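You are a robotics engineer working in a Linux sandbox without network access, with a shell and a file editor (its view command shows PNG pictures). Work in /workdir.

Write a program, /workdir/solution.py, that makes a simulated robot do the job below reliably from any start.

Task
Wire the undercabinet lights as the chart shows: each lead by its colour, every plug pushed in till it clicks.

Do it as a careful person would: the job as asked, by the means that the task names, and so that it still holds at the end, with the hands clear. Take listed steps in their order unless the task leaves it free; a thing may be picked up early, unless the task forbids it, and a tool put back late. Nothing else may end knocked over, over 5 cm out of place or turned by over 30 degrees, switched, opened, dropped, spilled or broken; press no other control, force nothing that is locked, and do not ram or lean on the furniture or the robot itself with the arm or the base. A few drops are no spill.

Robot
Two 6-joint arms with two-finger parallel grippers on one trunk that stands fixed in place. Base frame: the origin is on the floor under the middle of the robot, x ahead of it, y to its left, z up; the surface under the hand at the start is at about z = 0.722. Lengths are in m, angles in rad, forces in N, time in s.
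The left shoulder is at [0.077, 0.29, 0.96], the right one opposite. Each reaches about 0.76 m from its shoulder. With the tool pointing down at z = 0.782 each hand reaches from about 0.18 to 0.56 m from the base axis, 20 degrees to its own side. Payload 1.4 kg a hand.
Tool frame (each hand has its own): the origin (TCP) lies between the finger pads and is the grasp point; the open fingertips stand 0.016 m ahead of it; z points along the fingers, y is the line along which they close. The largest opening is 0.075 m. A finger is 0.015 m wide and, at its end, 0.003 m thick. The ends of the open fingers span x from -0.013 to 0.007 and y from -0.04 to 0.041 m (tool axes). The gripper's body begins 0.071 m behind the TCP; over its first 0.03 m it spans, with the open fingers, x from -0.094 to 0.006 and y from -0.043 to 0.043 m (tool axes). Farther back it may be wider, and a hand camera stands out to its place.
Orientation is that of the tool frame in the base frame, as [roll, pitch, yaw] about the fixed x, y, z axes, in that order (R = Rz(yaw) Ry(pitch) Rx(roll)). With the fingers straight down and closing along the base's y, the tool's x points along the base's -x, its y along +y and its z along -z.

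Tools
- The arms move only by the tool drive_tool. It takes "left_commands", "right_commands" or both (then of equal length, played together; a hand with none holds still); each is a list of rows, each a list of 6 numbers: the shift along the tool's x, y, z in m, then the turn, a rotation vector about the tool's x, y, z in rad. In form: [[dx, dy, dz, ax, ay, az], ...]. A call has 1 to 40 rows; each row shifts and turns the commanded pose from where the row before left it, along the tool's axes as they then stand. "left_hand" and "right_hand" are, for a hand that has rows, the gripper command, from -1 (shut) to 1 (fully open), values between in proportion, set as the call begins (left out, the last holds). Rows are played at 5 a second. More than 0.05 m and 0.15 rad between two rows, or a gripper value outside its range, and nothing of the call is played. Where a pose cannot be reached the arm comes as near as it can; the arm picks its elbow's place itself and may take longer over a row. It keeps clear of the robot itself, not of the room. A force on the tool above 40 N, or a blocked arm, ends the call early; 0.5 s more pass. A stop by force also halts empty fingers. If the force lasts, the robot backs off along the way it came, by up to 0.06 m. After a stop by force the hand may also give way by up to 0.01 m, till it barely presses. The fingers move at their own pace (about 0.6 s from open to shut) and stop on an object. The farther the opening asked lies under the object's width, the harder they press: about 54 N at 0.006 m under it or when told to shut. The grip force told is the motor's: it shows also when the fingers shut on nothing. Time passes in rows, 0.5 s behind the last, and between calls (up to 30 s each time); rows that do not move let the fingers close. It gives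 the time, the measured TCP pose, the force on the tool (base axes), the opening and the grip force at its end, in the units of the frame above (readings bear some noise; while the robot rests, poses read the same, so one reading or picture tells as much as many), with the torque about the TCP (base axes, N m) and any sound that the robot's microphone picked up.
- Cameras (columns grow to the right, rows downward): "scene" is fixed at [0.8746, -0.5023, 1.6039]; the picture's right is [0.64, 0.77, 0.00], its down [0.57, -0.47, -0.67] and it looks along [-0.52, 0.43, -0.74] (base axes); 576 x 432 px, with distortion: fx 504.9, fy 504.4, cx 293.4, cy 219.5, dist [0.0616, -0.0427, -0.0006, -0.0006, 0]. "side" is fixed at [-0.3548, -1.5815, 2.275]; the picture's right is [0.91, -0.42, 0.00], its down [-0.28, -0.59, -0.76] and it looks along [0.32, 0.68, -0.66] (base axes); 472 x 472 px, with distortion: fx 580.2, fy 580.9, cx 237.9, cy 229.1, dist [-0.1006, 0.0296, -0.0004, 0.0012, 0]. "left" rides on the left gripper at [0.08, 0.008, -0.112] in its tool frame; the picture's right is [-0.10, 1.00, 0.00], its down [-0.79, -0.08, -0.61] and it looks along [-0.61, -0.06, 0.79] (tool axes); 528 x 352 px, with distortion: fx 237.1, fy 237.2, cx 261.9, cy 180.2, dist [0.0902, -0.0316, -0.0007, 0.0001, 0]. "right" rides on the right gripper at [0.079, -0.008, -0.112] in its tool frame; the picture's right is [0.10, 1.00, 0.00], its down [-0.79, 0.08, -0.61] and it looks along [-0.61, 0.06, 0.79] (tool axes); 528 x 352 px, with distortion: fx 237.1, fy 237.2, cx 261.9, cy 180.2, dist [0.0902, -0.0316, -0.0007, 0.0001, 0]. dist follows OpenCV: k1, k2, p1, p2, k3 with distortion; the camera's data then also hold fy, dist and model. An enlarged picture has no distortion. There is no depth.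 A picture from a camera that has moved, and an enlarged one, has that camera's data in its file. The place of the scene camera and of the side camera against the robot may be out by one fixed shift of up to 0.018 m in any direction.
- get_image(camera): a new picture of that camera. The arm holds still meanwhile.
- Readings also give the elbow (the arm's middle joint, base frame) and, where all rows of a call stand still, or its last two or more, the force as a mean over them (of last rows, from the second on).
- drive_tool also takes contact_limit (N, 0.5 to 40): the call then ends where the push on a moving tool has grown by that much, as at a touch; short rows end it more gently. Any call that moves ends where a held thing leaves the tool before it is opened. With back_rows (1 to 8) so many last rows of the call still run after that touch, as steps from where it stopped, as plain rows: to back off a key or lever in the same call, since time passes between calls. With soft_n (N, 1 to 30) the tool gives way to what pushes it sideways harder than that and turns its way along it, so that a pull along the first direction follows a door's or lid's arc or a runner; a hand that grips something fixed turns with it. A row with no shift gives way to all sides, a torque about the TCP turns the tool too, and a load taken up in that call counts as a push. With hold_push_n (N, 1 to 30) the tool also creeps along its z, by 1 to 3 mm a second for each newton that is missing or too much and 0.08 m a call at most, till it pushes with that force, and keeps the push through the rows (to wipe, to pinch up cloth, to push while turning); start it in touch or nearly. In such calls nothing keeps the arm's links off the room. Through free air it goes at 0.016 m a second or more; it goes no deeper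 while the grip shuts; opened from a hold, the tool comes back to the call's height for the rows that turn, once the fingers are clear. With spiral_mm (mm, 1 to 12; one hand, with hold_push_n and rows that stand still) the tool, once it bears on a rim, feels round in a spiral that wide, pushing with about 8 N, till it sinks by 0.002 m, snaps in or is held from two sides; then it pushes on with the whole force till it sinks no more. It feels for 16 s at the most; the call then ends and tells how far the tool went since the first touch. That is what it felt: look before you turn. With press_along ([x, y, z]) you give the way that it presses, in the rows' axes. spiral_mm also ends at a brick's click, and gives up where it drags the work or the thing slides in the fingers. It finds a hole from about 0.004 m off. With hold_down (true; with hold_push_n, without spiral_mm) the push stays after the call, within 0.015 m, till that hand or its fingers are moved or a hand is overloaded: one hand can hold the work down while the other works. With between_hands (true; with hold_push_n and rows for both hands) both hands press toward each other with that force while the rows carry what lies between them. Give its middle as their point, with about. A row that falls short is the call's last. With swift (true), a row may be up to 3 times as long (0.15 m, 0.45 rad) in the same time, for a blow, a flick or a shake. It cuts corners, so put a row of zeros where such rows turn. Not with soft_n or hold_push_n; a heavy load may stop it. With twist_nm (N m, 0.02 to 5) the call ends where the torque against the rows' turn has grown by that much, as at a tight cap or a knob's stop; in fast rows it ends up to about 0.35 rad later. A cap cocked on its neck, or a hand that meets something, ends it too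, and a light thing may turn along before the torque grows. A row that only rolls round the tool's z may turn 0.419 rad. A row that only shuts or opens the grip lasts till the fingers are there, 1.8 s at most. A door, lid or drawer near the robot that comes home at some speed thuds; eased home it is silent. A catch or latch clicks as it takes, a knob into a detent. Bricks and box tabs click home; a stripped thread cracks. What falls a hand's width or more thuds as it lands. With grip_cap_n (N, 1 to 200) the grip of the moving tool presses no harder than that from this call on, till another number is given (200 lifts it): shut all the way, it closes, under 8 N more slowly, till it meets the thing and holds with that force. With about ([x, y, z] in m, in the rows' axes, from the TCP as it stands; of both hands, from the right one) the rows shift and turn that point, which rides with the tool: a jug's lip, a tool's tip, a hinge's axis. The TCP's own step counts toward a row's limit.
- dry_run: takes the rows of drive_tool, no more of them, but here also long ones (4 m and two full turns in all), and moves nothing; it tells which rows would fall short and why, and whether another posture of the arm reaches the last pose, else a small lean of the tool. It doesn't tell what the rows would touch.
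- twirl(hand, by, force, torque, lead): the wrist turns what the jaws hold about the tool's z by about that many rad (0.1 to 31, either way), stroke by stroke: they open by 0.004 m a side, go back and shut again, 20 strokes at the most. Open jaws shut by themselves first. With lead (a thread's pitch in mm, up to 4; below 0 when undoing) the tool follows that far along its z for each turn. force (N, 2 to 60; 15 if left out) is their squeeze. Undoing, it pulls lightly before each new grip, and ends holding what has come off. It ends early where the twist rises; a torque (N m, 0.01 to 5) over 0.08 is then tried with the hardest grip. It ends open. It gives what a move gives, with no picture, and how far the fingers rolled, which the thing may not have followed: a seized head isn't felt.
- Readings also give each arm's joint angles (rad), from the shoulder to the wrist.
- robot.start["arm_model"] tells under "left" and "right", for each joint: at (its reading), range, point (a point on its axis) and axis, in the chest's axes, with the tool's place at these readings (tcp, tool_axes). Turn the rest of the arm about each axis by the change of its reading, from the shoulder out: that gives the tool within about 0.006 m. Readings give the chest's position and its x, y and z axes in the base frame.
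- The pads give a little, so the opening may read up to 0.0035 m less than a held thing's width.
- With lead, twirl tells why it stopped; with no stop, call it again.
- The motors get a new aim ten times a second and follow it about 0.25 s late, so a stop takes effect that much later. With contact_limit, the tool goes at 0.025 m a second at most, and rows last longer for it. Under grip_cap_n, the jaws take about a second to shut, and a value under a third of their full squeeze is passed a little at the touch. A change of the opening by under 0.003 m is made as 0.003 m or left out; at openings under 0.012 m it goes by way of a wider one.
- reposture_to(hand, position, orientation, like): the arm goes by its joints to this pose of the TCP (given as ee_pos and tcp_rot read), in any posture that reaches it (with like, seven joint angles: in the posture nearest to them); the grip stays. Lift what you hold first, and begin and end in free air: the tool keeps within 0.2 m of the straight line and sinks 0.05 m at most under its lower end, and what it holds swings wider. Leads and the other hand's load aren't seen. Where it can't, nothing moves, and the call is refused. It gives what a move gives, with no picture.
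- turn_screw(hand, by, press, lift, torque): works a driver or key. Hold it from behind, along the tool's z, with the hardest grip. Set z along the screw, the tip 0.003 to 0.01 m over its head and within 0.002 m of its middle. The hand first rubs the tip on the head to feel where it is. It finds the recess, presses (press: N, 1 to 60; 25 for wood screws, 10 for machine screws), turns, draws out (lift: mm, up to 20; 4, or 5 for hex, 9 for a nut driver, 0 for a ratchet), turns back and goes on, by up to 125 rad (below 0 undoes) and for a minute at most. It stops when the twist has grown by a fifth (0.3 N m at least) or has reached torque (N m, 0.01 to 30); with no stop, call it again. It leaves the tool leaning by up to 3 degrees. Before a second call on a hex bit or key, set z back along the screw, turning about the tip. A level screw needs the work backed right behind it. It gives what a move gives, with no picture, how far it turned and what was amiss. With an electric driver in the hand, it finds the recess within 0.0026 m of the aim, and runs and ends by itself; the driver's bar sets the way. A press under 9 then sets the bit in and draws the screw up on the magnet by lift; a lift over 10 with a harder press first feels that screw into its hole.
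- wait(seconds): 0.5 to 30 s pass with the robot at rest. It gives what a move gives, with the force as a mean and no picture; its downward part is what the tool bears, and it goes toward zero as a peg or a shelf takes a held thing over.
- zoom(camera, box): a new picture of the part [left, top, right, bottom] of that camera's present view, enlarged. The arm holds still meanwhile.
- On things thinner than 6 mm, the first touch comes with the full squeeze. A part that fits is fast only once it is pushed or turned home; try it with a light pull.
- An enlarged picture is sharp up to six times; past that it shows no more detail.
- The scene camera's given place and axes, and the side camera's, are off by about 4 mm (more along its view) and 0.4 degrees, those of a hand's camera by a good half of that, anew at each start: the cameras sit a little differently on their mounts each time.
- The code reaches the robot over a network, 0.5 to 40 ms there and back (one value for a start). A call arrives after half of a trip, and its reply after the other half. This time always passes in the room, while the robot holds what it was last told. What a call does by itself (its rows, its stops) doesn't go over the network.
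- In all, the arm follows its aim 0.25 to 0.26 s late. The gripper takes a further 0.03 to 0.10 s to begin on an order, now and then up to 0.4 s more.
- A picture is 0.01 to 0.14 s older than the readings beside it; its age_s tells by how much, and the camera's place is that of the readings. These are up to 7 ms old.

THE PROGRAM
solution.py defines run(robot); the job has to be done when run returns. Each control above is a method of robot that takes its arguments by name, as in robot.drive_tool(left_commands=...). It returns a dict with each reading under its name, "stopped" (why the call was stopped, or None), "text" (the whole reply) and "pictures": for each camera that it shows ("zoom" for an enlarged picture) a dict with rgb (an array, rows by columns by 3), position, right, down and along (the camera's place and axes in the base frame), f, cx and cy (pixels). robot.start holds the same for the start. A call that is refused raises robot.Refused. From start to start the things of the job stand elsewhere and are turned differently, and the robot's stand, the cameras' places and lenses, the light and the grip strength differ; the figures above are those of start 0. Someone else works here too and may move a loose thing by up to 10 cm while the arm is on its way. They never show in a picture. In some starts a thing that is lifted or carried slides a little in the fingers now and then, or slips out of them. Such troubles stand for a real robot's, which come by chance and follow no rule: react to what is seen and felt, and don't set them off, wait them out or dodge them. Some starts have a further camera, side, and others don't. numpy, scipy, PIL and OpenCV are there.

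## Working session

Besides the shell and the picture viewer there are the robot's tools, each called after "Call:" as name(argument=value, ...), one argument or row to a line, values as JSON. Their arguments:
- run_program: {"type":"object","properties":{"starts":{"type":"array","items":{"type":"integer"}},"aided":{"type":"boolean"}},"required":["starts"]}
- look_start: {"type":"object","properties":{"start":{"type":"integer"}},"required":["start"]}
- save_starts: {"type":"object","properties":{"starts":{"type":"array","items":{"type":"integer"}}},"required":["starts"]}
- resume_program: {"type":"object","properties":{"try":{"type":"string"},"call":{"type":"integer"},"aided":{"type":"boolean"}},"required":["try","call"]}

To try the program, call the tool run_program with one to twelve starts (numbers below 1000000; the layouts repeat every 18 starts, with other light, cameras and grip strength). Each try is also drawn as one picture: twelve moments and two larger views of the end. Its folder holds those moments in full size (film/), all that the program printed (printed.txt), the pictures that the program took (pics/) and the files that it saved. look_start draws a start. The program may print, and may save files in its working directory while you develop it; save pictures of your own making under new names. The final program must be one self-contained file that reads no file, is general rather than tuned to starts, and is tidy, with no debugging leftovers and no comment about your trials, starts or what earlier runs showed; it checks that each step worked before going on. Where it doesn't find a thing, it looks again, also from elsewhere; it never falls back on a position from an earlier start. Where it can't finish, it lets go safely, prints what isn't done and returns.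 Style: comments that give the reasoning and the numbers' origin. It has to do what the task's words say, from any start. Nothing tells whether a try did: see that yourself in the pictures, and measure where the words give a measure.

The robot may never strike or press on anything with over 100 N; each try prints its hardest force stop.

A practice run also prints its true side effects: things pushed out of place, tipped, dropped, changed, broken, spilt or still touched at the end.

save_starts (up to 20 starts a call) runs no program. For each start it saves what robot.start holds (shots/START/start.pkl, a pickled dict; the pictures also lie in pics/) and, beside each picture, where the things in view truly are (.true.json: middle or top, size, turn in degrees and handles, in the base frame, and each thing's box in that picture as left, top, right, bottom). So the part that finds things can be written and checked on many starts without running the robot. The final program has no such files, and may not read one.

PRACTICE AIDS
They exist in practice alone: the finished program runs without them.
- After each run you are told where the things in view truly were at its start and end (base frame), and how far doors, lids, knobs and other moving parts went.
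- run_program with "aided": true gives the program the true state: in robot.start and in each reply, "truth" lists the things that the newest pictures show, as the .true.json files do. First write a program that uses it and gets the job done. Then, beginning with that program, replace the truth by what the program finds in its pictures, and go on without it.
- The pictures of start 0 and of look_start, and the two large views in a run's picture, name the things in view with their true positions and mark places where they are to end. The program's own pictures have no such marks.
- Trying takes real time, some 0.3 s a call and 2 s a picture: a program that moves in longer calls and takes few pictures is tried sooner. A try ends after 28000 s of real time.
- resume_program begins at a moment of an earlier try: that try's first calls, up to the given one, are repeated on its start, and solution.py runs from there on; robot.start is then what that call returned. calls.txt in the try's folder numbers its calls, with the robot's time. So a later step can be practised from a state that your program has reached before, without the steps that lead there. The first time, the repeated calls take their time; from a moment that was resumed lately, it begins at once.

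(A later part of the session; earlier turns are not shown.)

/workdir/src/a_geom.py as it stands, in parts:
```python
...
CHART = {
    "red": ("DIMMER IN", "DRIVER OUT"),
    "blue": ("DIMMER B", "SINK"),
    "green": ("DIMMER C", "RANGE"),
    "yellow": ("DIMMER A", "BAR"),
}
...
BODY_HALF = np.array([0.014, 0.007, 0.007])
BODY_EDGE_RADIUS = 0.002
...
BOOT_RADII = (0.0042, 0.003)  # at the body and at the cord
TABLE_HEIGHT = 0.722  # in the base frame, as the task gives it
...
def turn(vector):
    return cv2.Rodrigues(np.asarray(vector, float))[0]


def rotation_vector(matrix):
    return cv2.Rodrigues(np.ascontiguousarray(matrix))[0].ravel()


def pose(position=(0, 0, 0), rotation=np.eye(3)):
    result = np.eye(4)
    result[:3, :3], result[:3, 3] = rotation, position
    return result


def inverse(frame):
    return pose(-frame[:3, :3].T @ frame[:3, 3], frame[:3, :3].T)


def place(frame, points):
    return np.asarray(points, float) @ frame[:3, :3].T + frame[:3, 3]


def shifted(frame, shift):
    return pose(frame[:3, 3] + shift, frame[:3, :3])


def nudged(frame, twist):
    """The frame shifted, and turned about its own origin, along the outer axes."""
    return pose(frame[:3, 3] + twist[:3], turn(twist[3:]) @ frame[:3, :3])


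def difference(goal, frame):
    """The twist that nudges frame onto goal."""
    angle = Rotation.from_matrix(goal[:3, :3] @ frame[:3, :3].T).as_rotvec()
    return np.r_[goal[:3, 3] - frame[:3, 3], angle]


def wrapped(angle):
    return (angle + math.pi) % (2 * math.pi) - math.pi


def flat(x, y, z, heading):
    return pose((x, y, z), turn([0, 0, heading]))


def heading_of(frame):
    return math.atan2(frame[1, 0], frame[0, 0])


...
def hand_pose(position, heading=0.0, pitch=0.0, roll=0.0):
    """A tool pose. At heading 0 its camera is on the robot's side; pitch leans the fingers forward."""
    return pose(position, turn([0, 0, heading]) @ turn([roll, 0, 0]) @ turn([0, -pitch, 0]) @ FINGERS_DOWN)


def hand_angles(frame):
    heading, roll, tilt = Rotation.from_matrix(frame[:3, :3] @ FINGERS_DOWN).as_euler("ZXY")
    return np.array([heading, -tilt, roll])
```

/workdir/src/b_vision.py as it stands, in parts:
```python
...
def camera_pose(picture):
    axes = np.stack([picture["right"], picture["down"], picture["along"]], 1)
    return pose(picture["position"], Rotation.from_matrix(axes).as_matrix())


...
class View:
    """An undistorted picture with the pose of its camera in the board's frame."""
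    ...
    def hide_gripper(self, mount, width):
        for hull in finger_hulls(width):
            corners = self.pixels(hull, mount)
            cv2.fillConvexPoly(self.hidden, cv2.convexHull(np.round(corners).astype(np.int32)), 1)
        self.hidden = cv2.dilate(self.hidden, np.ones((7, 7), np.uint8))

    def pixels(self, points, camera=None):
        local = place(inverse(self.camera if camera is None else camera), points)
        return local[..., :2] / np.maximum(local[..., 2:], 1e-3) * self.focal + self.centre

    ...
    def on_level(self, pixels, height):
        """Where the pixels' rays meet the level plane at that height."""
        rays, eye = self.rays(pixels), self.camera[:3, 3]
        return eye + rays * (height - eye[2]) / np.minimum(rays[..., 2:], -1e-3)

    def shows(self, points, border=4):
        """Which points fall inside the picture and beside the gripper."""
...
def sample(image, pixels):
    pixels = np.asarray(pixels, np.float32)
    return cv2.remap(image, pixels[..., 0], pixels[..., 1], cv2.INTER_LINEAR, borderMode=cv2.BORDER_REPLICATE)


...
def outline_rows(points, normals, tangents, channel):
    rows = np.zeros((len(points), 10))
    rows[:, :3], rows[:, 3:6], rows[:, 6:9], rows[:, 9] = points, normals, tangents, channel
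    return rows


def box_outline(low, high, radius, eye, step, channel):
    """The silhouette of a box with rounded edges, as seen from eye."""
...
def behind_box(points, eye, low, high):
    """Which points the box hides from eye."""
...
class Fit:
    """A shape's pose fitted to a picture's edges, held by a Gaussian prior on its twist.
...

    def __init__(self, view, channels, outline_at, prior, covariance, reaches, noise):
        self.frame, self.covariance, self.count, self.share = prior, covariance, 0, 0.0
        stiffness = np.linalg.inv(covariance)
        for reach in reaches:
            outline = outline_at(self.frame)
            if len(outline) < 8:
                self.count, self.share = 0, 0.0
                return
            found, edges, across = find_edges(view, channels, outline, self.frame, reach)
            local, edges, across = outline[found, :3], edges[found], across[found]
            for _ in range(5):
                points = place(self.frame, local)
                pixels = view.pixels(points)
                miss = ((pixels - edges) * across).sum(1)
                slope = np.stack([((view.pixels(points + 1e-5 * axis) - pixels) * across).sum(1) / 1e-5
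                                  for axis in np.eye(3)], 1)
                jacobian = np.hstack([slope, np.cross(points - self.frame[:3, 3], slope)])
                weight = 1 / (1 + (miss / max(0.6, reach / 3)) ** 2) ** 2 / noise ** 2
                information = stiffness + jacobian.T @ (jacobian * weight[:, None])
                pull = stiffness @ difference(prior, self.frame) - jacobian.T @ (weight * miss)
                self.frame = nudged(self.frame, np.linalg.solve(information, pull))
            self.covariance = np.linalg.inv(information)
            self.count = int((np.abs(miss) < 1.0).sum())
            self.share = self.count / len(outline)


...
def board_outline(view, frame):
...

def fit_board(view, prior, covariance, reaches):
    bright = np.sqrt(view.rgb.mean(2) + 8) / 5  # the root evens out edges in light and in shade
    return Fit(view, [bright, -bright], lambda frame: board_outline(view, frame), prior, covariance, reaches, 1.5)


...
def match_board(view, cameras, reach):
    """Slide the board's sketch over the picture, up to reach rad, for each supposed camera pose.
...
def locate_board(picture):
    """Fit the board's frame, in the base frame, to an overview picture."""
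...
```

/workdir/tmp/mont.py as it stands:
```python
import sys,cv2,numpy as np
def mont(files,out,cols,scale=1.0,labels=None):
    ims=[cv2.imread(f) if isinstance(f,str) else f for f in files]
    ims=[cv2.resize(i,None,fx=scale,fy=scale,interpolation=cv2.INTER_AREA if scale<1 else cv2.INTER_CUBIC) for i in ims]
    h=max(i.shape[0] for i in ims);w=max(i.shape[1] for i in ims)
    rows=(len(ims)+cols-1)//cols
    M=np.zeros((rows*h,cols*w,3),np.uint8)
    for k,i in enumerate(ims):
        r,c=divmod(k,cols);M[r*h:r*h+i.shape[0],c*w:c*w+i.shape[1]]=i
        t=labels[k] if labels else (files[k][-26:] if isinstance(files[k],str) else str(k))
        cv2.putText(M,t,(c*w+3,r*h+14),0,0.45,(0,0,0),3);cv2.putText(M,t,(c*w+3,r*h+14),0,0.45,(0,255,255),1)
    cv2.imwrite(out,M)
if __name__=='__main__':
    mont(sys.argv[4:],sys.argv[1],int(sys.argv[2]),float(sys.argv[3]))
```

View /workdir/tmp/m1.png

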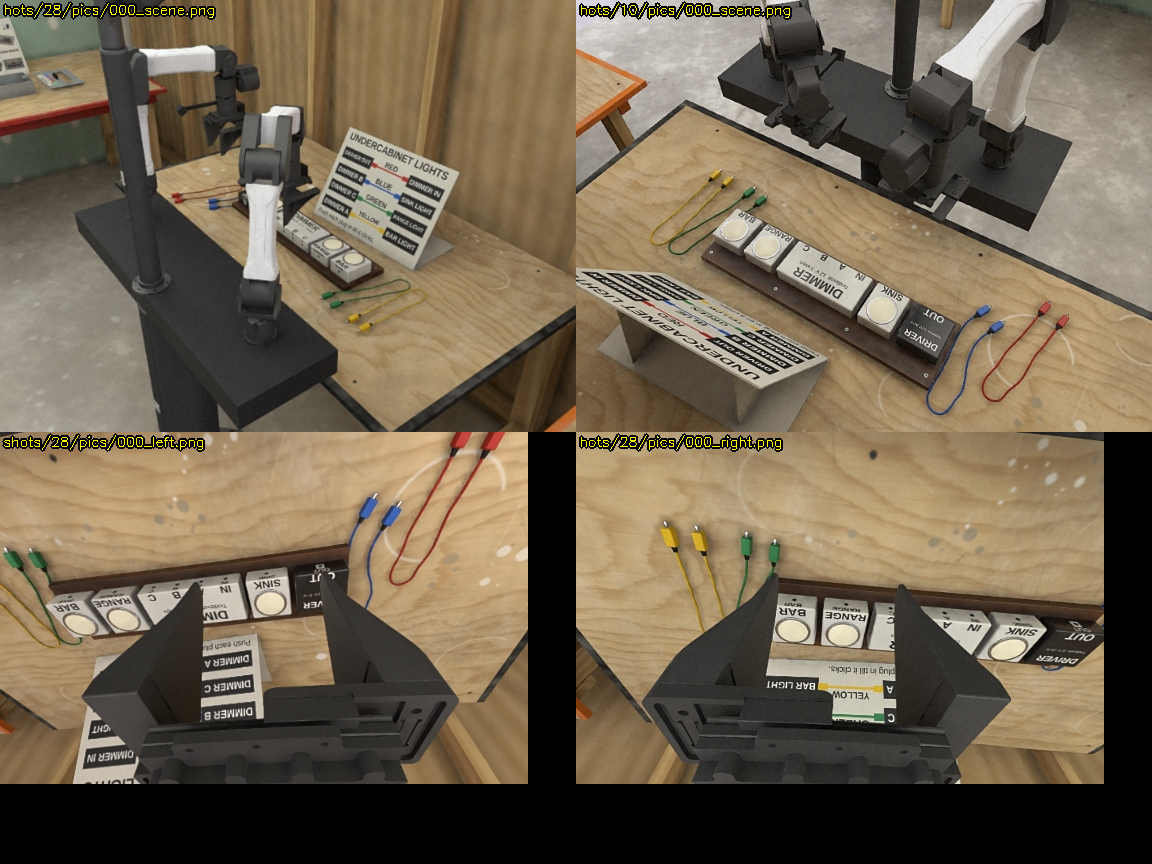

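```bash
cd /workdir && cat > src/c_plugs.py <<'E'


# ---------------------------------------------------------------------------
# Seeing plugs and cords
# ---------------------------------------------------------------------------


def colour_masks(rgb):
    """Where each lead's colour shows.

    Log ratios don't change in shade. As (red/green, green/blue) they are about (1.0, 0.1) for red,
    (-0.4, -0.5) for blue, (-0.6, 0.45) for green, (0.2, 1.2) for yellow, (0.15, 0.3) for the table and
    (0.5, 0.2) for the board; each limit lies about halfway to the nearest of these.
    """
    logs = np.log(cv2.GaussianBlur(rgb, (0, 0), 0.6) + 8)
    warm, lime = logs[..., 0] - logs[..., 1], logs[..., 1] - logs[..., 2]
    return {
        "red": (warm > 0.66) & (lime < 0.6),
        "blue": (lime < -0.2) & (warm < -0.12),
        "green": (warm < -0.25) & (lime > 0.12),
        "yellow": (lime > 0.72) & (warm < 0.5) & (warm > -0.1),
    }


# Mixes of red, green and blue that are high on the plug and near zero or below on wood, grey and black.
OPPONENTS = {"red": (1, -1.2, 0), "blue": (-0.6, -0.2, 0.8), "green": (-0.9, 0.9, 0), "yellow": (0.5, 0.5, -1.45)}


def plug_outline(view, frame):
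    """The silhouette of the body (channel 0) and the flanks of the black boot (channel 1)."""
    eye = place(inverse(frame), view.camera[:3, 3])
    body = box_outline(-BODY_HALF, BODY_HALF, BODY_EDGE_RADIUS, eye, 0.001, 0)
    part = np.linspace(0.15, 0.9, 8)[:, None]
    radius = BOOT_RADII[0] + (BOOT_RADII[1] - BOOT_RADII[0]) * part
    axis = -(BODY_HALF[0] + BOOT_LENGTH * part) * [1, 0, 0]
    side = np.cross([1, 0, 0], eye)
    side /= np.linalg.norm(side)
    boot = np.vstack([outline_rows(axis + sign * radius * side, sign * side, (1, 0, 0), 1) for sign in (-1, 1)])
    boot = boot[~behind_box(boot[:, :3], eye, -BODY_HALF, BODY_HALF)]
    # Where the boot stands before the body's far edge, that edge doesn't show.
    boot_box = np.array([[-BODY_HALF[0] - BOOT_LENGTH, -BOOT_RADII[0], -BOOT_RADII[0]],
                         [-BODY_HALF[0] - 0.0005, BOOT_RADII[0], BOOT_RADII[0]]])
    rows = np.vstack([body[~behind_box(body[:, :3], eye, *boot_box)], boot])
    return rows


def fit_plug(view, colour, prior, covariance, reach):
    """Fit a plug to its edges, starting up to reach metres from them."""
    tint = view.rgb @ np.float32(OPPONENTS[colour])
    top = view.pixels(place(prior, [[(x, y, BODY_HALF[2]) for x in (-0.008, -0.004, 0, 0.004, 0.008)
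                                     for y in (-0.003, 0, 0.003)]]))
    tint = np.maximum(tint, 0) / max(np.percentile(sample(tint, top), 75), 10) * 1.5
    dark = -np.sqrt(view.rgb.max(2) + 8) / 5

    def outline_at(frame):
        outline = plug_outline(view, frame)
        return outline[view.shows(place(frame, outline[:, :3]))]

    first = max(3.0, reach * view.scale(prior[:3, 3]))
    return Fit(view, [tint, dark], outline_at, prior, covariance, np.geomspace(first, 2.0, 4), 1.5)


def spot_plugs(view, colour, mask, height=BODY_HALF[2]):
    """Rough poses of the plugs of that colour that lie level with their axis at that height, best first.

    A pose is good if the body's corners and edges all fall on the colour and the boot falls on black.
    """
    mask = (mask & (view.hidden == 0)).astype(np.uint8)
    thickness = cv2.distanceTransform(mask, cv2.DIST_L2, 5)
    rows, columns = np.nonzero(thickness > 1.5)
    if not len(rows):
        return []
    spots = view.on_level(np.stack([columns, rows], 1), height)
    scale = view.focal[0] / np.maximum(place(inverse(view.camera), spots)[:, 2], 0.02)
    # A cord is 4 mm thick and a plug 14 mm: only a plug, or a knot of cord, has a core 4.5 mm inside.
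    core = thickness[rows, columns] / scale
    spots = spots[(core > 0.0045) & (core < 0.016) & (np.abs(spots[:, :2]) < [0.45, 0.9]).all(1)]
    spots = np.unique(np.round(spots / 0.002), axis=0) * 0.002
    spots[:, 2] = height
    if not len(spots):
        return []
    spots = spots[::1 + len(spots) // 600]
    body = np.array([(x, y, z) for x in np.linspace(-0.0125, 0.0125, 5)
                     for y in (-0.0055, 0.0055) for z in (-0.004, 0.0055)])
    boot = np.array([(-BODY_HALF[0] - x, y, 0) for x in (0.003, 0.005, 0.007) for y in (-0.002, 0, 0.002)])
    coloured = cv2.GaussianBlur(np.float32(mask), (0, 0), 0.7)
    # The boot is under half as bright as the plug beside it.
    bright = view.rgb.max(2)
    black = np.clip(1.6 - 2 * bright / np.median(bright[mask > 0]), 0, 1) * (1 - coloured) * (view.hidden == 0)
    black = black.astype(np.float32)
    headings = np.arange(48) * math.pi / 24
    scores = np.zeros((len(spots), len(headings)))
    for index, heading in enumerate(headings):
        rotation = turn([0, 0, heading])
        scores[:, index] = (sample(coloured, view.pixels(spots[:, None] + body @ rotation.T)).mean(1)
                            + 0.4 * sample(black, view.pixels(spots[:, None] + boot @ rotation.T)).mean(1))
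    found = []
    while scores.max() > 0.8 and len(found) < 4:
        spot, index = np.unravel_index(scores.argmax(), scores.shape)
        found.append((float(scores[spot, index]), flat(*spots[spot], headings[index])))
        local = place(inverse(found[-1][1]), spots)
        scores[(np.abs(local[:, 0]) < 0.022) & (np.abs(local[:, 1]) < 0.012)] = 0
    return found


# ---------------------------------------------------------------------------
# The hand camera's place on its gripper
# ---------------------------------------------------------------------------

FINGERTIP = np.array([0.0055, 0.0015, 0.0155])  # the corner that the camera sees; y is beyond half the opening


def mount_from_fingertips(pictures, mount, width):
    """The camera's true pose in the tool frame, from pictures with the fingers open, or None.

    The camera may sit a centimetre off its given place, mostly along its view. The two fingertips, a
    known way apart, fix that. The brightest of several pictures has table behind both dark fingers.
    """
    views = [View(picture, mount) for picture in pictures]
    bright = np.max([view.rgb.max(2) for view in views], 0)
    bright = cv2.resize(bright, None, fx=4, fy=4, interpolation=cv2.INTER_CUBIC)
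    tips = np.array([FINGERTIP * [1, sign, 1] + [0, sign * width / 2, 0] for sign in (-1, 1)])
    seen = []
    for column, row in views[0].pixels(tips):
        left, top = int(column * 4) - 80, int(row * 4) - 70
        window = bright[top:top + 160, left:left + 160]
        dark = window < (np.percentile(window, 3) + np.percentile(window, 70)) / 2
        labels = cv2.connectedComponents(dark.astype(np.uint8))[1]
        if not labels[-1].any():
            return None
        rows, columns = np.nonzero(labels == np.bincount(labels[-1][labels[-1] > 0]).argmax())
        apex = rows <= rows.min() + 4
        seen.append([(left + columns[apex].mean() + 0.5) / 4 - 0.5, (top + rows.min()) / 4 - 0.5])
    rays = views[0].rays(seen)
    lengths = np.linalg.lstsq(np.stack([-rays[0], rays[1]], 1), tips[1] - tips[0], rcond=None)[0]
    eyes = tips - rays * lengths[:, None]
    if np.linalg.norm(eyes[0] - eyes[1]) > 0.002 or np.linalg.norm(eyes[0] - mount[:3, 3]) > 0.03:
        return None
    return pose(eyes.mean(0), mount[:3, :3])
E
cat > src/d_arm.py <<'E'


# ---------------------------------------------------------------------------
# An arm: its kinematics, what its camera has taught about its errors, its moves
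# ---------------------------------------------------------------------------


class Trouble(Exception):
    """A step didn't work out; the job looks again and tries anew."""


JOINTS = [0, 1, 3, 4, 5, 6]  # the readings list seven joints, of which the third is fixed
MAX_OPENING = 0.075

# The true tool pose is the read one plus errors, which are learnt from pictures of the board. With their
# spread before any picture: joint zero offsets, joint sag per metre of lever, the board's place and turn
# against the shoulder, the camera's turn on its mount, and a rest that changes as the arm moves.
OFFSETS, SAG, SHIFT, TILT, MOUNT, REST = (slice(a, b) for a, b in ((0, 6), (6, 12), (12, 15), (15, 18), (18, 21), (21, 27)))
ERROR_SPREAD = np.array([0.05] * 6 + [0.08] * 6 + [0.02, 0.02, 0.01] + [0.015, 0.015, 0.05] + [0.005] * 3
                        + [0.001] * 3 + [0.004] * 3)


class Arm:
    def __init__(self, robot, side, board):
        self.robot, self.side, self.from_base = robot, side, inverse(board)
        start = robot.start
        model = start["arm_model"][side]
        chest = self.from_base @ pose(start["chest position"], np.array(start["chest axes"]).T)
        self.zero, self.limits = np.array(model["at"])[JOINTS], np.array(model["range"])[JOINTS]
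        self.points = place(chest, np.array(model["point"])[JOINTS])
        self.axes = np.array(model["axis"])[JOINTS] @ chest[:3, :3].T
        self.axes /= np.linalg.norm(self.axes, axis=1, keepdims=True)
        self.home = chest @ pose(model["tcp"], np.array(model["tool_axes"]).T)
        self.home[:3, :3] = Rotation.from_matrix(self.home[:3, :3]).as_matrix()
        self.errors, self.doubt = np.zeros(len(ERROR_SPREAD)), np.diag(ERROR_SPREAD ** 2)
        self.joints = self.zero
        self.take(start)
        self.mount = inverse(self.read) @ self.from_base @ camera_pose(start["pictures"][side])

    # -- kinematics

    def chain(self, joints):
        """The tool pose that these joint angles would read as, and its Jacobian."""
        rotation, shift, axes, points = np.eye(3), np.zeros(3), [], []
        for axis, point, angle in zip(self.axes, self.points, joints - self.zero):
            axes.append(rotation @ axis)
            points.append(rotation @ point + shift)
            rotation = rotation @ turn(axis * angle)
            shift = points[-1] - rotation @ point
        tool = pose(shift, rotation) @ self.home
        return tool, np.vstack([np.cross(axes, tool[:3, 3] - np.array(points)).T, np.transpose(axes)])

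    def solve(self, reading, joints):
        """Joint angles near the given ones at which the tool reads so, or None."""
        for _ in range(30):
            tool, jacobian = self.chain(joints)
            miss = np.r_[reading[:3, 3] - tool[:3, 3], rotation_vector(reading[:3, :3] @ tool[:3, :3].T)]
            if np.abs(miss).max() < 2e-4:
                return joints
            step = np.linalg.solve(jacobian.T @ jacobian + 1e-5 * np.eye(6), jacobian.T @ miss)
            joints = joints + step * min(1, 0.5 / np.abs(step).max())
        return None

    def azimuth(self, position):
        return math.atan2(position[1] - self.points[0, 1], position[0] - self.points[0, 0])

    def angles(self, tool):
        """Heading, pitch and roll, with the heading counted the way that the wrist can get there."""
        angles, azimuth = hand_angles(tool), self.azimuth(tool[:3, 3])
        angles[0] = azimuth + wrapped(angles[0] - azimuth)
        return angles

    # -- errors

    def error_at(self, joints):
        """The twist from the read to the true tool pose, and how it depends on the errors."""
        tool, jacobian = self.chain(joints)
        lever = jacobian[2]
        arm = np.cross(np.eye(3), tool[:3, 3] - self.points[1]).T
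        slope = np.hstack([jacobian, jacobian * lever, np.eye(6)[:, :3], np.vstack([arm, np.eye(3)]),
                           np.vstack([np.zeros((3, 3)), tool[:3, :3]]), np.eye(6)])
        bent = self.chain(joints + self.errors[OFFSETS] + self.errors[SAG] * lever)[0]
        return difference(nudged(bent, slope[:, SHIFT.start:] @ self.errors[SHIFT.start:]), tool), slope

    def reading_for(self, tool, joints=None):
        """What the arm reads when the tool is truly at that pose, and its joints there (None if out of reach)."""
        if joints is None:
            joints = self.solve(hand_pose(tool[:3, 3], self.azimuth(tool[:3, 3]), 0.5), self.zero)
            joints = self.zero if joints is None else joints
        reading = tool
        for _ in range(3):
            reading = nudged(tool, -self.error_at(joints)[0])
            joints = self.solve(reading, joints)
            if joints is None:
                break
        return reading, joints

    def take(self, reply):
        """Take over the readings of a reply."""
        self.reply, before = reply, self.joints
        self.joints = np.array(reply[self.side + "_joint angles"])[JOINTS]
        self.read = self.from_base @ pose(reply[self.side + "_ee_pos"],
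                                          Rotation.from_euler("xyz", reply[self.side + "_tcp_rot"]).as_matrix())
        self.width = reply[self.side + "_width"]
        self.force = self.from_base[:3, :3] @ reply[self.side + "_contact_force"]
        keep = np.ones(len(self.errors))
        keep[REST] = math.exp(-np.linalg.norm(self.joints - before) / 0.6)  # the rest holds only nearby
        self.errors = self.errors * keep
        self.doubt = self.doubt * np.outer(keep, keep) + np.diag((1 - keep ** 2) * ERROR_SPREAD ** 2)
        self.tool = nudged(self.read, self.error_at(self.joints)[0])

    # -- looking

    def look(self, around=None, magnify=3):
        """A picture from the hand's camera; with around, an enlarged one about that point."""
        if around is None:
            picture = self.robot.get_image(camera=self.side)["pictures"][self.side]
        else:
            whole = self.robot.start["pictures"][self.side]
            size = np.array(whole["rgb"].shape[1::-1])
            middle = View(whole, self.tool @ self.mount).pixels(around)
            corner = np.clip(middle - size / magnify / 2, 0, size - size / magnify)
            box = [int(value) for value in (*corner, *(corner + size / magnify))]
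            picture = self.robot.zoom(camera=self.side, box=box)["pictures"]["zoom"]
        # An enlarged picture may come with axes of its own.
        given = self.from_base @ camera_pose(picture)
        own = pose(self.mount[:3, 3], self.read[:3, :3].T @ given[:3, :3])
        view = View(picture, self.tool @ own)
        view.picture, view.mount = picture, own
        return view

    def learn(self, view):
        """Fit the board in a view taken at the present pose and update the errors (a Kalman step)."""
        view.hide_gripper(view.mount, self.width)
        slope = self.error_at(self.joints)[1]
        covariance = slope @ self.doubt @ slope.T
        # Fit the board's place against the tool, so that the twist is about the TCP, like the errors'.
        about = pose(self.tool[:3, 3])
        spread = view.focal[0] * math.sqrt(np.trace(covariance[3:, 3:]) + np.trace(covariance[:3, :3]) / 0.2 ** 2)
        starts = [np.eye(4)]
        if spread > 6:
            cameras = [view.camera @ pose((0, 0, nearer), turn([0, 0, spin]))
                       for spin in (-0.08, -0.04, 0, 0.04, 0.08) for nearer in (-0.02, 0, 0.02)]
            starts += [view.camera @ inverse(camera) for _, camera in match_board(view, cameras, 0.22)[:3]]
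        reaches = (12, 8, 5, 3, 2) if spread > 6 else (6, 4, 2.5, 2)
        fit = max((fit_board(view, about, covariance, reaches, start @ about, inverse(about)) for start in starts),
                  key=lambda fit: fit.count)
        self.last_fit, self.last_spread = fit, spread
        if fit.count < 60 or fit.share < 0.45:
            return False
        twist = difference(about @ inverse(fit.frame) @ self.tool, self.tool)
        self.last_twist = twist
        gain = self.doubt @ slope.T @ np.linalg.inv(covariance)
        goal = nudged(self.tool, twist)
        self.doubt = self.doubt - gain @ (covariance - fit.covariance) @ gain.T
        for _ in range(3):  # the model is slightly curved, so the step is repeated on what is left
            self.errors = self.errors + gain @ difference(goal, self.tool)
            self.take(self.reply)
        view.camera = self.tool @ view.mount
        return True

    # -- moving

    def path(self, goals, step):
        """The readings, one a row, that lead through the goals in straight lines."""
        readings, joints, last = [], self.joints, self.tool
        for goal in goals:
            first, second = self.angles(last), self.angles(goal)
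            way = goal[:3, 3] - last[:3, 3]
            count = max(1, math.ceil(max(np.linalg.norm(way) / step, np.linalg.norm(second - first) / 0.12)))
            for part in np.arange(1, count + 1) / count:
                reading, joints = self.reading_for(hand_pose(last[:3, 3] + part * way, *(first + part * (second - first))), joints)
                if joints is None:
                    raise Trouble("the way leads out of the %s arm's reach" % self.side)
                readings.append(reading)
            last = goal
        return readings

    def rows(self, readings):
        """Rows for drive_tool. They start from the read pose, so the command keeps its present lead over it."""
        steps = [inverse(a) @ b for a, b in zip([self.read] + readings, readings)]
        return [[*map(float, step[:3, 3]), *map(float, rotation_vector(step[:3, :3]))] for step in steps]

    def drive(self, rows, opening=None, **options):
        if opening is not None:
            options[self.side + "_hand"] = 2 * opening / MAX_OPENING - 1
        for first in range(0, len(rows), 40):
            self.take(self.robot.drive_tool(**{self.side + "_commands": rows[first:first + 40]}, **options))
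            if self.reply["stopped"]:
                break
        return self.reply["stopped"]

    def move(self, *goals, step=0.025, rest=2, **options):
        return self.drive(self.rows(self.path(goals, step)) + [[0.0] * 6] * rest, **options)
E
python3 - <<'E'
s=open('/workdir/src/b_vision.py').read()
s=s.replace('''    def __init__(self, view, channels, outline_at, prior, covariance, reaches, noise):
        self.frame, self.covariance, self.count, self.share = prior, covariance, 0, 0.0
''','''    def __init__(self, view, channels, outline_at, prior, covariance, reaches, noise, start=None):
        self.frame = prior if start is None else start
        self.covariance, self.count, self.share = covariance, 0, 0.0
''')
s=s.replace('''def fit_board(view, prior, covariance, reaches):
    bright = np.sqrt(view.rgb.mean(2) + 8) / 5  # the root evens out edges in light and in shade
    return Fit(view, [bright, -bright], lambda frame: board_outline(view, frame), prior, covariance, reaches, 1.5)
''','''def fit_board(view, prior, covariance, reaches, start=None, board=np.eye(4)):
    """Fit a frame in which the board stands at the pose board."""
    bright = np.sqrt(view.rgb.mean(2) + 8) / 5  # the root evens out edges in light and in shade

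    def outline_at(frame):
        outline = board_outline(view, frame @ board)
        outline[:, :3] += board[:3, 3]
        return outline

    return Fit(view, [bright, -bright], outline_at, prior, covariance, reaches, 1.5, start)
''')
open('/workdir/src/b_vision.py','w').write(s)
E
cat > dev/build.sh <<'E'
#!/bin/bash
# usage: build.sh extra files...   (concatenates the library and the given files into solution.py)
cd /workdir; cat src/a_geom.py src/b_vision.py src/c_plugs.py src/d_arm.py "$@" > solution.py; python3 -m py_compile solution.py && wc -l solution.py
E
chmod +x dev/build.sh
cat > dev/dbg.py <<'E'


# ---- development helpers
import pickle, time
np.set_printoptions(precision=4, suppress=True, linewidth=200)
LOG = open("log.txt", "w")
VIEWS = []
def say(*a):
    print(*a, file=LOG, flush=True)
def mm(t):
    t = np.asarray(t)
    return np.round(np.r_[t[:3] * 1e3, np.degrees(t[3:])], 1)
def show(T):
    return np.round(np.r_[T[:3, 3] * 1e3, np.degrees(Rotation.from_matrix(T[:3, :3]).as_euler("ZYX"))], 1)
def showh(T):
    return np.round(np.r_[T[:3, 3] * 1e3, np.degrees(hand_angles(T))], 1)
def extra(o):
    return ' / '.join(l for l in o['text'].split('\n') if not l.startswith(('left_', 'right_', 'chest', 'time_s', 'left joints', 'right joints')))
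def keep(name, view, frames=(), board=True):
    im = np.ascontiguousarray(view.rgb[..., ::-1].astype(np.uint8))
    raw = im.copy()
    im = cv2.resize(im, None, fx=1.5, fy=1.5, interpolation=cv2.INTER_CUBIC)
    def dots(P, c):
        for q in view.pixels(P):
            if np.abs(q).max() < 5000: cv2.circle(im, tuple(np.round((q + .5) * 1.5 - .5).astype(int).tolist()), 0, c, -1)
    if board: dots(board_outline(view, np.eye(4))[:, :3], (0, 0, 255))
    for f in frames:
        dots(place(f, plug_outline(view, f)[:, :3]), (255, 0, 255))
        dots(place(f, [(x, 0, 0) for x in np.linspace(0.014, 0.024, 8)]), (255, 255, 0))
    n = len(VIEWS)
    cv2.imwrite("v%03d_%s.jpg" % (n, name), im, [cv2.IMWRITE_JPEG_QUALITY, 90])
    VIEWS.append(dict(name=name, picture={k: v for k, v in view.picture.items()}, camera=view.camera, mount=view.mount, frames=list(frames), hidden=view.hidden))
def dump():
    pickle.dump(VIEWS, open("views.pkl", "wb"))
E
cat > dev/x1.py <<'E'

def calibrate(arm, sg):
    pics = []
    for p, a in (((-0.12, 0.1 * sg, 0.22), (0, 0)), ((-0.13, 0.25 * sg, 0.14), (-0.8 * sg, 0.2)), ((-0.10, 0.1 * sg, 0.13), (0.7 * sg, 0.1)), ((-0.07, 0.12 * sg, 0.10), (0, 0.45))):
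        arm.move(hand_pose(p, *a))
        v = arm.look(); pics.append(v.picture)
        ok = arm.learn(v)
        say('learn', ok, arm.last_fit.count, round(arm.last_fit.share, 2), round(arm.last_spread, 1), mm(arm.last_twist), showh(arm.tool))
        keep('cal', v)
    return pics

def run(robot):
  try:
    fits = [locate_board(robot.start['pictures'][c]) for c in ('left', 'right', 'scene')]
    f = max(fits, key=lambda f: f.count).frame
    board = flat(f[0, 3], f[1, 3], TABLE_HEIGHT, heading_of(f)); say(show(board))
    L, R = Arm(robot, 'left', board), Arm(robot, 'right', board)
    L.move(hand_pose((-0.15, 0.45, 0.25), 0.3))
    pics = [robot.start['pictures']['right']]
    for p in ((-0.15, -0.2, 0.22), (-0.15, -0.35, 0.2)):
        R.move(hand_pose(p)); pics.append(R.look().picture)
    m = mount_from_fingertips(pics, R.mount, R.width); say('mount', show(R.mount), show(m)); R.mount = m
    calibrate(R, -1)
    R.move(hand_pose((-0.1, -0.33, 0.16), 0, -0.2))
    v = R.look(); ok = R.learn(v); say('learn', ok, R.last_fit.count, mm(R.last_twist))
    masks = colour_masks(v.rgb)
    found = {c: spot_plugs(v, c, masks[c]) for c in CHART}
    for c in found:
        for s, f in found[c]: say(c, round(s, 2), show(f), show(board @ f))
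    keep('survey', v, [f for c in found for s, f in found[c]])
    for c in ('green', 'yellow'):
      for s, plug in found[c][:2]:
        h = wrapped(heading_of(plug) + math.pi)
        for pitch, back in ((-0.35, 0.05), (-0.35, 0.03)):
            g = hand_pose(plug[:3, 3] + [0, 0, 0.01], h, pitch) @ pose((0, 0, -back))
            R.move(g, opening=0.034)
            v = R.look(plug[:3, 3]); v.hide_gripper(v.mount, R.width)
            sp = spot_plugs(v, c, colour_masks(v.rgb)[c])
            p0 = min((f for s, f in sp), key=lambda f: np.linalg.norm(f[:3, 3] - plug[:3, 3]))
            fit = fit_plug(v, c, p0, np.diag([0.005, 0.005, 0.005, 0.03, 0.03, 0.15]) ** 2, 0.003)
            say(c, [round(s, 2) for s, f in sp], show(p0), show(fit.frame), fit.count, round(fit.share, 2), mm(np.sqrt(np.diag(fit.covariance))), 'err', mm(difference(R.tool, g)))
            keep('hover', v, [fit.frame], False)
        R.move(shifted(R.tool, [0, 0, 0.03]))
  finally:
    dump()
E
dev/build.sh dev/dbg.py dev/x1.py
```

```text
799 solution.py
```

Call:
run_program(
  starts=[0],
  aided=true,
)

```text
start 0: the program ran to its end; ended at 36 s after 25 calls; force stops 0; side effects: none; picture: runs/007_start0/film.png
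truly, at the start (base frame, m): red lead middle [0.502, 0.394, 0.725]; red plug middle [0.41, 0.488, 0.729], turned -126.0 degrees; red plug middle [0.385, 0.454, 0.729], turned -126.0 degrees; blue lead middle [0.363, 0.403, 0.73]; blue plug middle [0.234, 0.381, 0.729], turned -70.0 degrees; blue plug middle [0.248, 0.341, 0.729], turned -70.0 degrees; green lead middle [0.39, -0.284, 0.725]; green plug middle [0.258, -0.258, 0.729], turned -68.0 degrees; green plug middle [0.274, -0.297, 0.729], turned -68.0 degrees; yellow lead middle [0.353, -0.467, 0.725]; yellow plug middle [0.237, -0.405, 0.729], turned -109.0 degrees; yellow plug middle [0.223, -0.445, 0.729], turned -109.0 degrees
truly, at the end (base frame, m): red lead middle [0.502, 0.394, 0.725]; red plug middle [0.41, 0.488, 0.729], turned -126.0 degrees; red plug middle [0.385, 0.454, 0.729], turned -126.0 degrees; blue lead middle [0.363, 0.403, 0.73]; blue plug middle [0.234, 0.381, 0.729], turned -70.0 degrees; blue plug middle [0.248, 0.341, 0.729], turned -70.0 degrees; green lead middle [0.39, -0.284, 0.725]; green plug middle [0.258, -0.258, 0.729], turned -68.0 degrees; green plug middle [0.274, -0.297, 0.729], turned -68.0 degrees; yellow lead middle [0.353, -0.467, 0.725]; yellow plug middle [0.237, -0.405, 0.729], turned -109.0 degrees; yellow plug middle [0.223, -0.445, 0.729], turned -109.0 degrees
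```

```bash
cd /workdir/runs/007_start0 && cat log.txt && python3 ../../tmp/mont.py ../../tmp/m1.png 2 1.0 v002*.jpg v004*.jpg v005*.jpg v011*.jpg
```

```text
[448.5   2.6 722.    4.4   0.    0. ]
mount [  80.4   -7.7 -113.    84.4    0.   -37.8] [  76.9   -5.6 -109.8   84.4    0.   -37.8]
learn True 628 0.94 65.9 [22.2 -0.9 -0.3  1.5 -3.7  2.7] [-98.4 -98.8 220.6   3.9   4.7   2.1]
learn True 207 0.92 9.8 [ 7.5 -5.1  0.7  0.2  0.4 -0.2] [-125.2 -257.1  141.6   44.3   10.     0.2]
learn True 290 0.97 4.6 [ 0.8 -2.3  1.5 -0.1 -0.3 -0.1] [-101.   -98.8  135.1  -38.7    5.8    1.4]
learn True 419 0.94 4.8 [-3.  -1.2 -0.3 -0.1  0.2 -0. ] [ -75.5 -121.5   97.2   -1.    24.5   -0.3]
learn True 198 [ 0.9  3.6  0.7  0.2  0.1 -0.1]
green 1.15 [-172.  -262.     7.  -157.5    0.     0. ] [ 297.2 -271.9  729.  -153.1    0.     0. ]
green 1.13 [-156.  -300.     7.  -157.5    0.     0. ] [ 316.1 -308.5  729.  -153.1    0.     0. ]
green [1.3, 1.06] [-168.  -260.     7.  -157.5    0.     0. ] [-168.7 -260.3    0.6 -158.     0.6    0. ] 100 0.96 [0.1 0.1 1.2 1.  1.1 0.3] err [-4.1 -0.1  3.3  0.2  0.5 -0.1]
green [1.3, 0.82] [-168.  -260.     7.  -157.5    0.     0. ] [-168.1 -260.3    1.3 -157.9    0.3    0.2] 88 0.86 [0.2 0.1 1.  0.9 1.3 0.3] err [0.5 0.6 0.  0.  0.3 0.3]
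green [1.35, 0.88] [-154.  -300.     7.  -157.5    0.     0. ] [-153.  -300.3    1.  -158.    -0.1   -0.4] 100 0.96 [0.1 0.1 0.9 1.  1.1 0.3] err [-0.6 -0.1  1.5 -0.  -0.1 -0.5]
green [1.3] [-152.  -300.     7.  -157.5    0.     0. ] [-152.4 -300.4    1.1 -158.1    0.5   -0.3] 93 0.91 [0.1 0.1 0.8 0.9 1.3 0.3] err [-1.6 -0.   1.2 -0.2  0.5  0.1][ WARN:0@0.013] global loadsave.cpp:275 findDecoder imread_('v011*.jpg'): can't open/read file: check file path/integrity
Traceback (most recent call last):
  File "/workdir/runs/007_start0/../../tmp/mont.py", line 14, in <module>
    mont(sys.argv[4:],sys.argv[1],int(sys.argv[2]),float(sys.argv[3]))
    ~~~~^^^^^^^^^^^^^^^^^^^^^^^^^^^^^^^^^^^^^^^^^^^^^^^^^^^^^^^^^^^^^^
  File "/workdir/runs/007_start0/../../tmp/mont.py", line 4, in mont
    ims=[cv2.resize(i,None,fx=scale,fy=scale,interpolation=cv2.INTER_AREA if scale<1 else cv2.INTER_CUBIC) for i in ims]
         ~~~~~~~~~~^^^^^^^^^^^^^^^^^^^^^^^^^^^^^^^^^^^^^^^^^^^^^^^^^^^^^^^^^^^^^^^^^^^^^^^^^^^^^^^^^^^^^^^
cv2.error: OpenCV(4.12.0) /io/opencv/modules/imgproc/src/resize.cpp:4208: error: (-215:Assertion failed) !ssize.empty() in function 'resize'
```

View /workdir/tmp/m1.png

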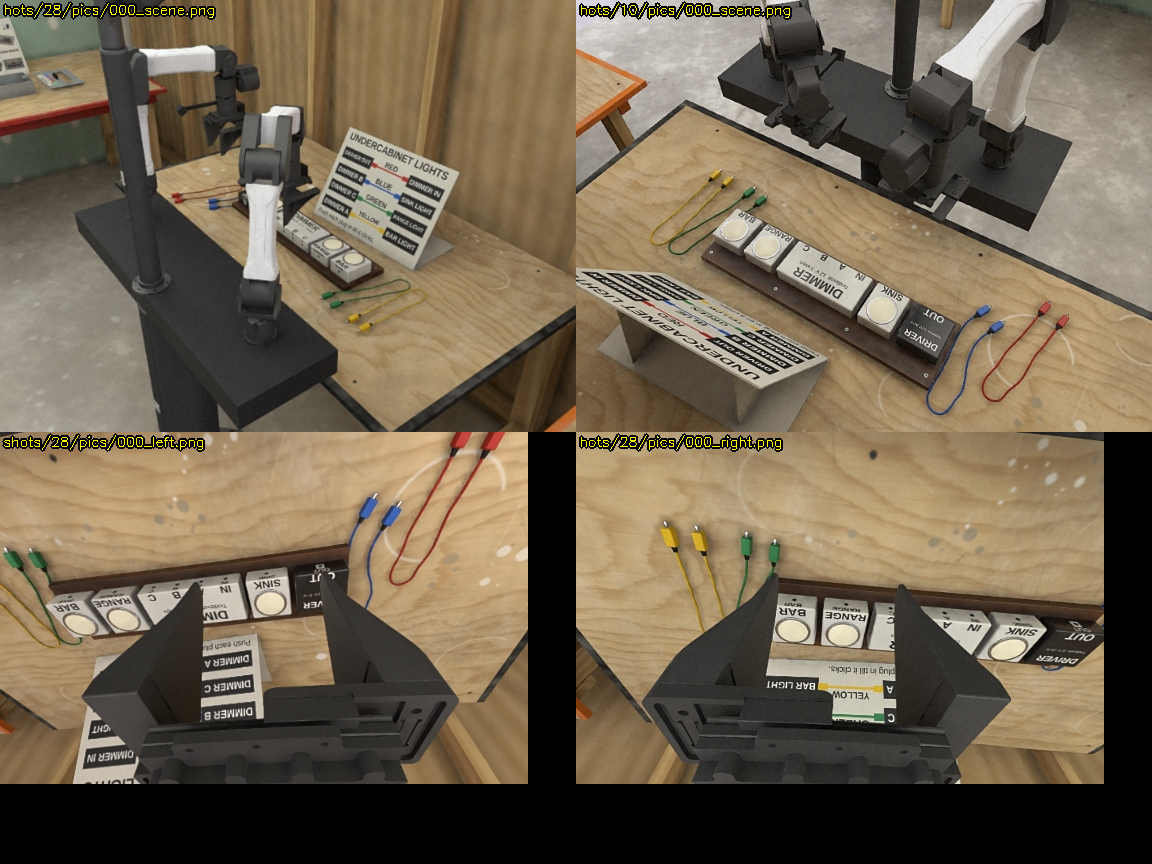

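```bash
cd /workdir/runs/007_start0 && ls *.jpg && python3 ../../tmp/mont.py ../../tmp/m1.png 2 0.9 v004*.jpg v005*.jpg
```

```text
v000_cal.jpg
v001_cal.jpg
v002_cal.jpg
v003_cal.jpg
v004_survey.jpg
v005_hover.jpg
v006_hover.jpg
v007_hover.jpg
v008_hover.jpg
```

View /workdir/tmp/m1.png

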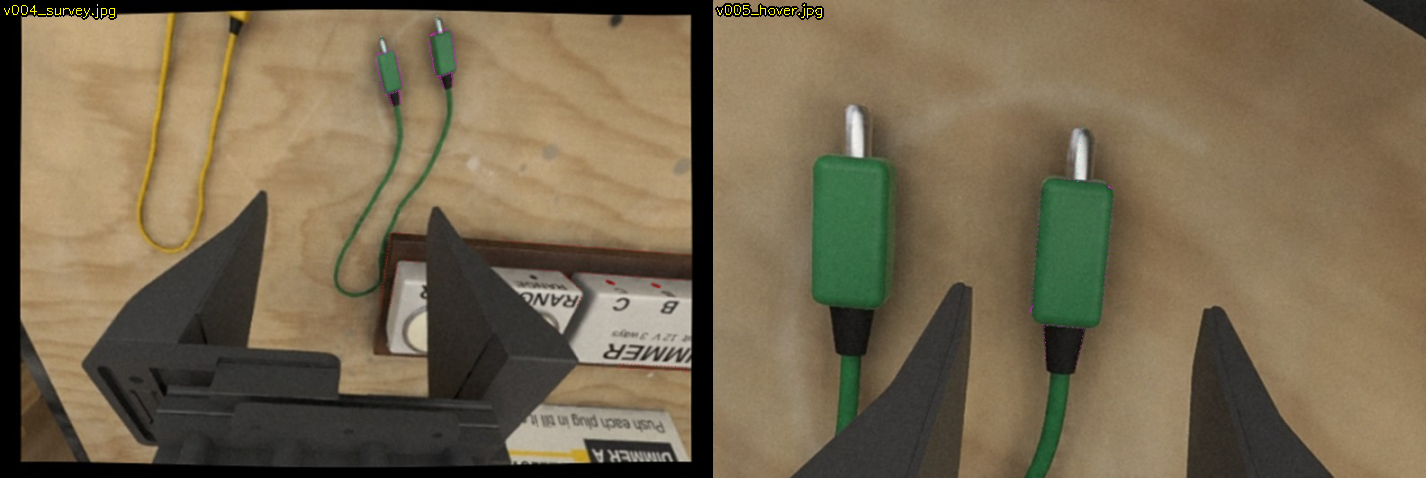

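```bash
cd /workdir && cat > dev/xc.py <<'E'

def grip_in_plug(backward, pitch, along=-0.003, clearance=0.0015):
    """Tool pose in the plug's frame."""
    tool = hand_pose((0, 0, 0), math.pi if backward else 0, pitch)
    corners = place(tool, [(0.006, 0, 0.016), (-0.007, 0, 0.016)])
    return shifted(tool, [along - corners[:, 0].mean(), 0, clearance - BODY_HALF[2] - corners[:, 2].min()])

def settle(arm, goal, tol=0.0008, tries=4):
    for k in range(tries):
        e = difference(goal, arm.tool)
        say('   settle', mm(e), arm.force.round(1))
        if np.linalg.norm(e[:3]) < tol and np.linalg.norm(e[3:]) < 0.015: return
        arm.move(goal)

def setup(robot):
    fits = [locate_board(robot.start['pictures'][c]) for c in ('scene',)]
    f = max(fits, key=lambda f: f.count).frame
    board = flat(f[0, 3], f[1, 3], TABLE_HEIGHT, heading_of(f)); say(show(board))
    L, R = Arm(robot, 'left', board), Arm(robot, 'right', board)
    L.move(hand_pose((-0.15, 0.45, 0.25), 0.3))
    pics = [robot.start['pictures']['right']]
    for p in ((-0.15, -0.2, 0.22), (-0.15, -0.35, 0.2)):
        R.move(hand_pose(p)); pics.append(R.look().picture)
    m = mount_from_fingertips(pics, R.mount, R.width); say('mount', show(R.mount), show(m)); R.mount = m
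    sg = -1
    for p, a in (((-0.12, 0.1 * sg, 0.22), (0, 0)), ((-0.13, 0.25 * sg, 0.14), (-0.8 * sg, 0.2)), ((-0.10, 0.1 * sg, 0.13), (0.7 * sg, 0.1)), ((-0.07, 0.12 * sg, 0.10), (0, 0.45)), ((-0.14, -0.33, 0.16), (0, -0.3))):
        R.move(hand_pose(p, *a))
        v = learn(R)
    return L, R, board, v

def learn(arm, name=None):
    v = arm.look(); ok = arm.learn(v)
    say('learn', ok, arm.last_fit.count, round(arm.last_fit.share, 2), round(arm.last_spread, 1), mm(arm.last_twist), showh(arm.tool))
    if name: keep(name, v)
    return v

def see(R, c, plug, name, zs=0.0005):
    v = R.look(plug[:3, 3]); v.hide_gripper(v.mount, R.width)
    sp = spot_plugs(v, c, colour_masks(v.rgb)[c])
    p0 = min((f for s, f in sp), key=lambda f: np.linalg.norm(f[:3, 3] - plug[:3, 3]))
    fit = fit_plug(v, c, p0, np.diag([0.005, 0.005, zs, 0.03, 0.03, 0.15]) ** 2, 0.003)
    say(c, [round(s, 2) for s, f in sp], show(p0), show(fit.frame), fit.count, round(fit.share, 2), mm(np.sqrt(np.diag(fit.covariance))))
    keep(name, v, [fit.frame], False)
    return flat(*fit.frame[:2, 3], 0.007, heading_of(fit.frame))

def scene(robot, name, arm=None, board=None, size=150):
    if arm is None:
        im = robot.get_image(camera='scene')['pictures']['scene']['rgb']
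    else:
        pic = robot.start['pictures']['scene']
        u = View(pic, camera_pose(pic)).pixels(place(board, arm.tool[:3, 3]))
        im = robot.zoom(camera='scene', box=[int(u[0] - size), int(u[1] - size * .75), int(u[0] + size), int(u[1] + size * .75)])['pictures']['zoom']['rgb']
    cv2.imwrite('s_%s.jpg' % name, im[..., ::-1])

def pick(R, c, plug, backward, pitch):
    G = grip_in_plug(backward, pitch, 0 if backward else -0.003)
    R.move(plug @ G @ pose((0, 0, -0.045)), opening=0.034)
    plug = see(R, c, plug, 'hover')
    R.move(shifted(plug @ G, [0, 0, 0.016]), step=0.015); settle(R, shifted(plug @ G, [0, 0, 0.016]), 0.0015)
    R.move(plug @ G, step=0.008); settle(R, plug @ G, 0.0012)
    R.drive([[0.0] * 6] * 5, opening=0)
    say('closed', R.width, R.reply['right_gripper_force'], R.force, mm(difference(R.tool, plug @ G)), extra(R.reply))
    return inverse(R.tool) @ plug
E
cat > dev/x2.py <<'E'

def run(robot):
  try:
    L, R, board, v = setup(robot)
    masks = colour_masks(v.rgb)
    found = {c: spot_plugs(v, c, masks[c]) for c in CHART}
    for c in found:
        for s, f in found[c]: say(c, round(s, 2), show(f), show(board @ f))
    for c in ('yellow', 'green'):
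        plug = max((f for s, f in found[c]), key=lambda f: f[1, 3])
        for h, pitch in ((0.3, -0.35), (1.4, 0.35), (-1.5, 0.35)):
            R.move(hand_pose(plug[:3, 3] + [0, 0, 0.01], h, pitch) @ pose((0, 0, -0.05)))
            see(R, c, plug, 'dim' + c, 0.005)
    held = pick(R, 'green', plug, True, -0.3)
    R.move(shifted(R.tool, [0, 0, 0.02]))
    v = R.look(place(R.tool, held[:3, 3])); keep('held', v, [R.tool @ held], False)
    goal = flat(-0.12, -0.15, 0.007, 1.9)
    R.move(shifted(goal @ inverse(held), [0, 0, 0.02]))
    scene(robot, 'a')
    v = R.look(place(R.tool, held[:3, 3])); keep('held', v, [R.tool @ held], False)
    R.move(goal @ inverse(held), step=0.008); settle(R, goal @ inverse(held), 0.0012)
    R.drive([[0.0] * 6] * 4, opening=0.034)
    R.move(shifted(R.tool, [0, 0, 0.05]))
    plug = see(R, 'green', goal, 'dropped')
    held = pick(R, 'green', plug, False, 0.45)
    R.move(shifted(R.tool, [0, 0, 0.03]))
    v = R.look(place(R.tool, held[:3, 3])); keep('held', v, [R.tool @ held], False)
    for x in (-0.07, -0.04, -0.028):
        goal = flat(x, -0.069, SOCKET_Z, 0)
        R.move(goal @ inverse(held)); learn(R, 'ins'); settle(R, goal @ inverse(held))
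        v = R.look(place(R.tool, held[:3, 3])); keep('held', v, [R.tool @ held], True)
    scene(robot, 'b')
    for k in range(14):
        step = list(map(float, R.tool[:3, :3].T @ [0.0015, 0, 0])) + [0.0] * 3
        R.drive([step, step, [0.0] * 6, [0.0] * 6])
        say('push', 3 * (k + 1), show(R.tool @ held), R.force.round(1), extra(R.reply))
        if 'click' in R.reply['text'] or R.reply['stopped']: break
    v = learn(R, 'pushed'); say(show(R.tool @ held))
    v = R.look(place(R.tool, held[:3, 3])); keep('held', v, [R.tool @ held], True)
    R.drive([[0.0] * 6] * 4, opening=0.034); say('opened', show(R.tool @ held), R.force.round(1), extra(R.reply))
    R.move(R.tool @ pose((0, 0, -0.06)))
    v = R.look(np.array([-0.014, -0.069, SOCKET_Z])); keep('done', v, [flat(-0.014, -0.069, SOCKET_Z, 0)], True)
    R.move(hand_pose((-0.15, -0.4, 0.2)))
    scene(robot, 'c')
  finally:
    dump()
E
dev/build.sh dev/dbg.py dev/xc.py dev/x2.py
```

```text
863 solution.py
```

Call:
run_program(
  starts=[0],
  aided=true,
)

```text
start 0: the program ran to its end; ended at 120 s after 95 calls; force stops 0; side effects: none; picture: runs/008_start0/film.png
truly, at the start (base frame, m): red lead middle [0.502, 0.394, 0.725]; red plug middle [0.41, 0.488, 0.729], turned -126.0 degrees; red plug middle [0.385, 0.454, 0.729], turned -126.0 degrees; blue lead middle [0.363, 0.403, 0.73]; blue plug middle [0.234, 0.381, 0.729], turned -70.0 degrees; blue plug middle [0.248, 0.341, 0.729], turned -70.0 degrees; green lead middle [0.39, -0.284, 0.725]; green plug middle [0.258, -0.258, 0.729], turned -68.0 degrees; green plug middle [0.274, -0.297, 0.729], turned -68.0 degrees; yellow lead middle [0.353, -0.467, 0.725]; yellow plug middle [0.237, -0.405, 0.729],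 turned -109.0 degrees; yellow plug middle [0.223, -0.445, 0.729], turned -109.0 degrees
truly, at the end (base frame, m): red lead middle [0.502, 0.394, 0.725]; red plug middle [0.41, 0.488, 0.729], turned -126.0 degrees; red plug middle [0.385, 0.454, 0.729], turned -126.0 degrees; blue lead middle [0.363, 0.403, 0.73]; blue plug middle [0.234, 0.381, 0.729], turned -70.0 degrees; blue plug middle [0.248, 0.341, 0.729], turned -70.0 degrees; green lead middle [0.393, -0.275, 0.725]; green plug middle [0.307, -0.149, 0.729], turned -128.0 degrees; green plug middle [0.273, -0.297, 0.729], turned -67.0 degrees; yellow lead middle [0.353, -0.467, 0.725]; yellow plug middle [0.237, -0.405, 0.729], turned -109.0 degrees; yellow plug middle [0.223, -0.445, 0.729], turned -109.0 degrees
```

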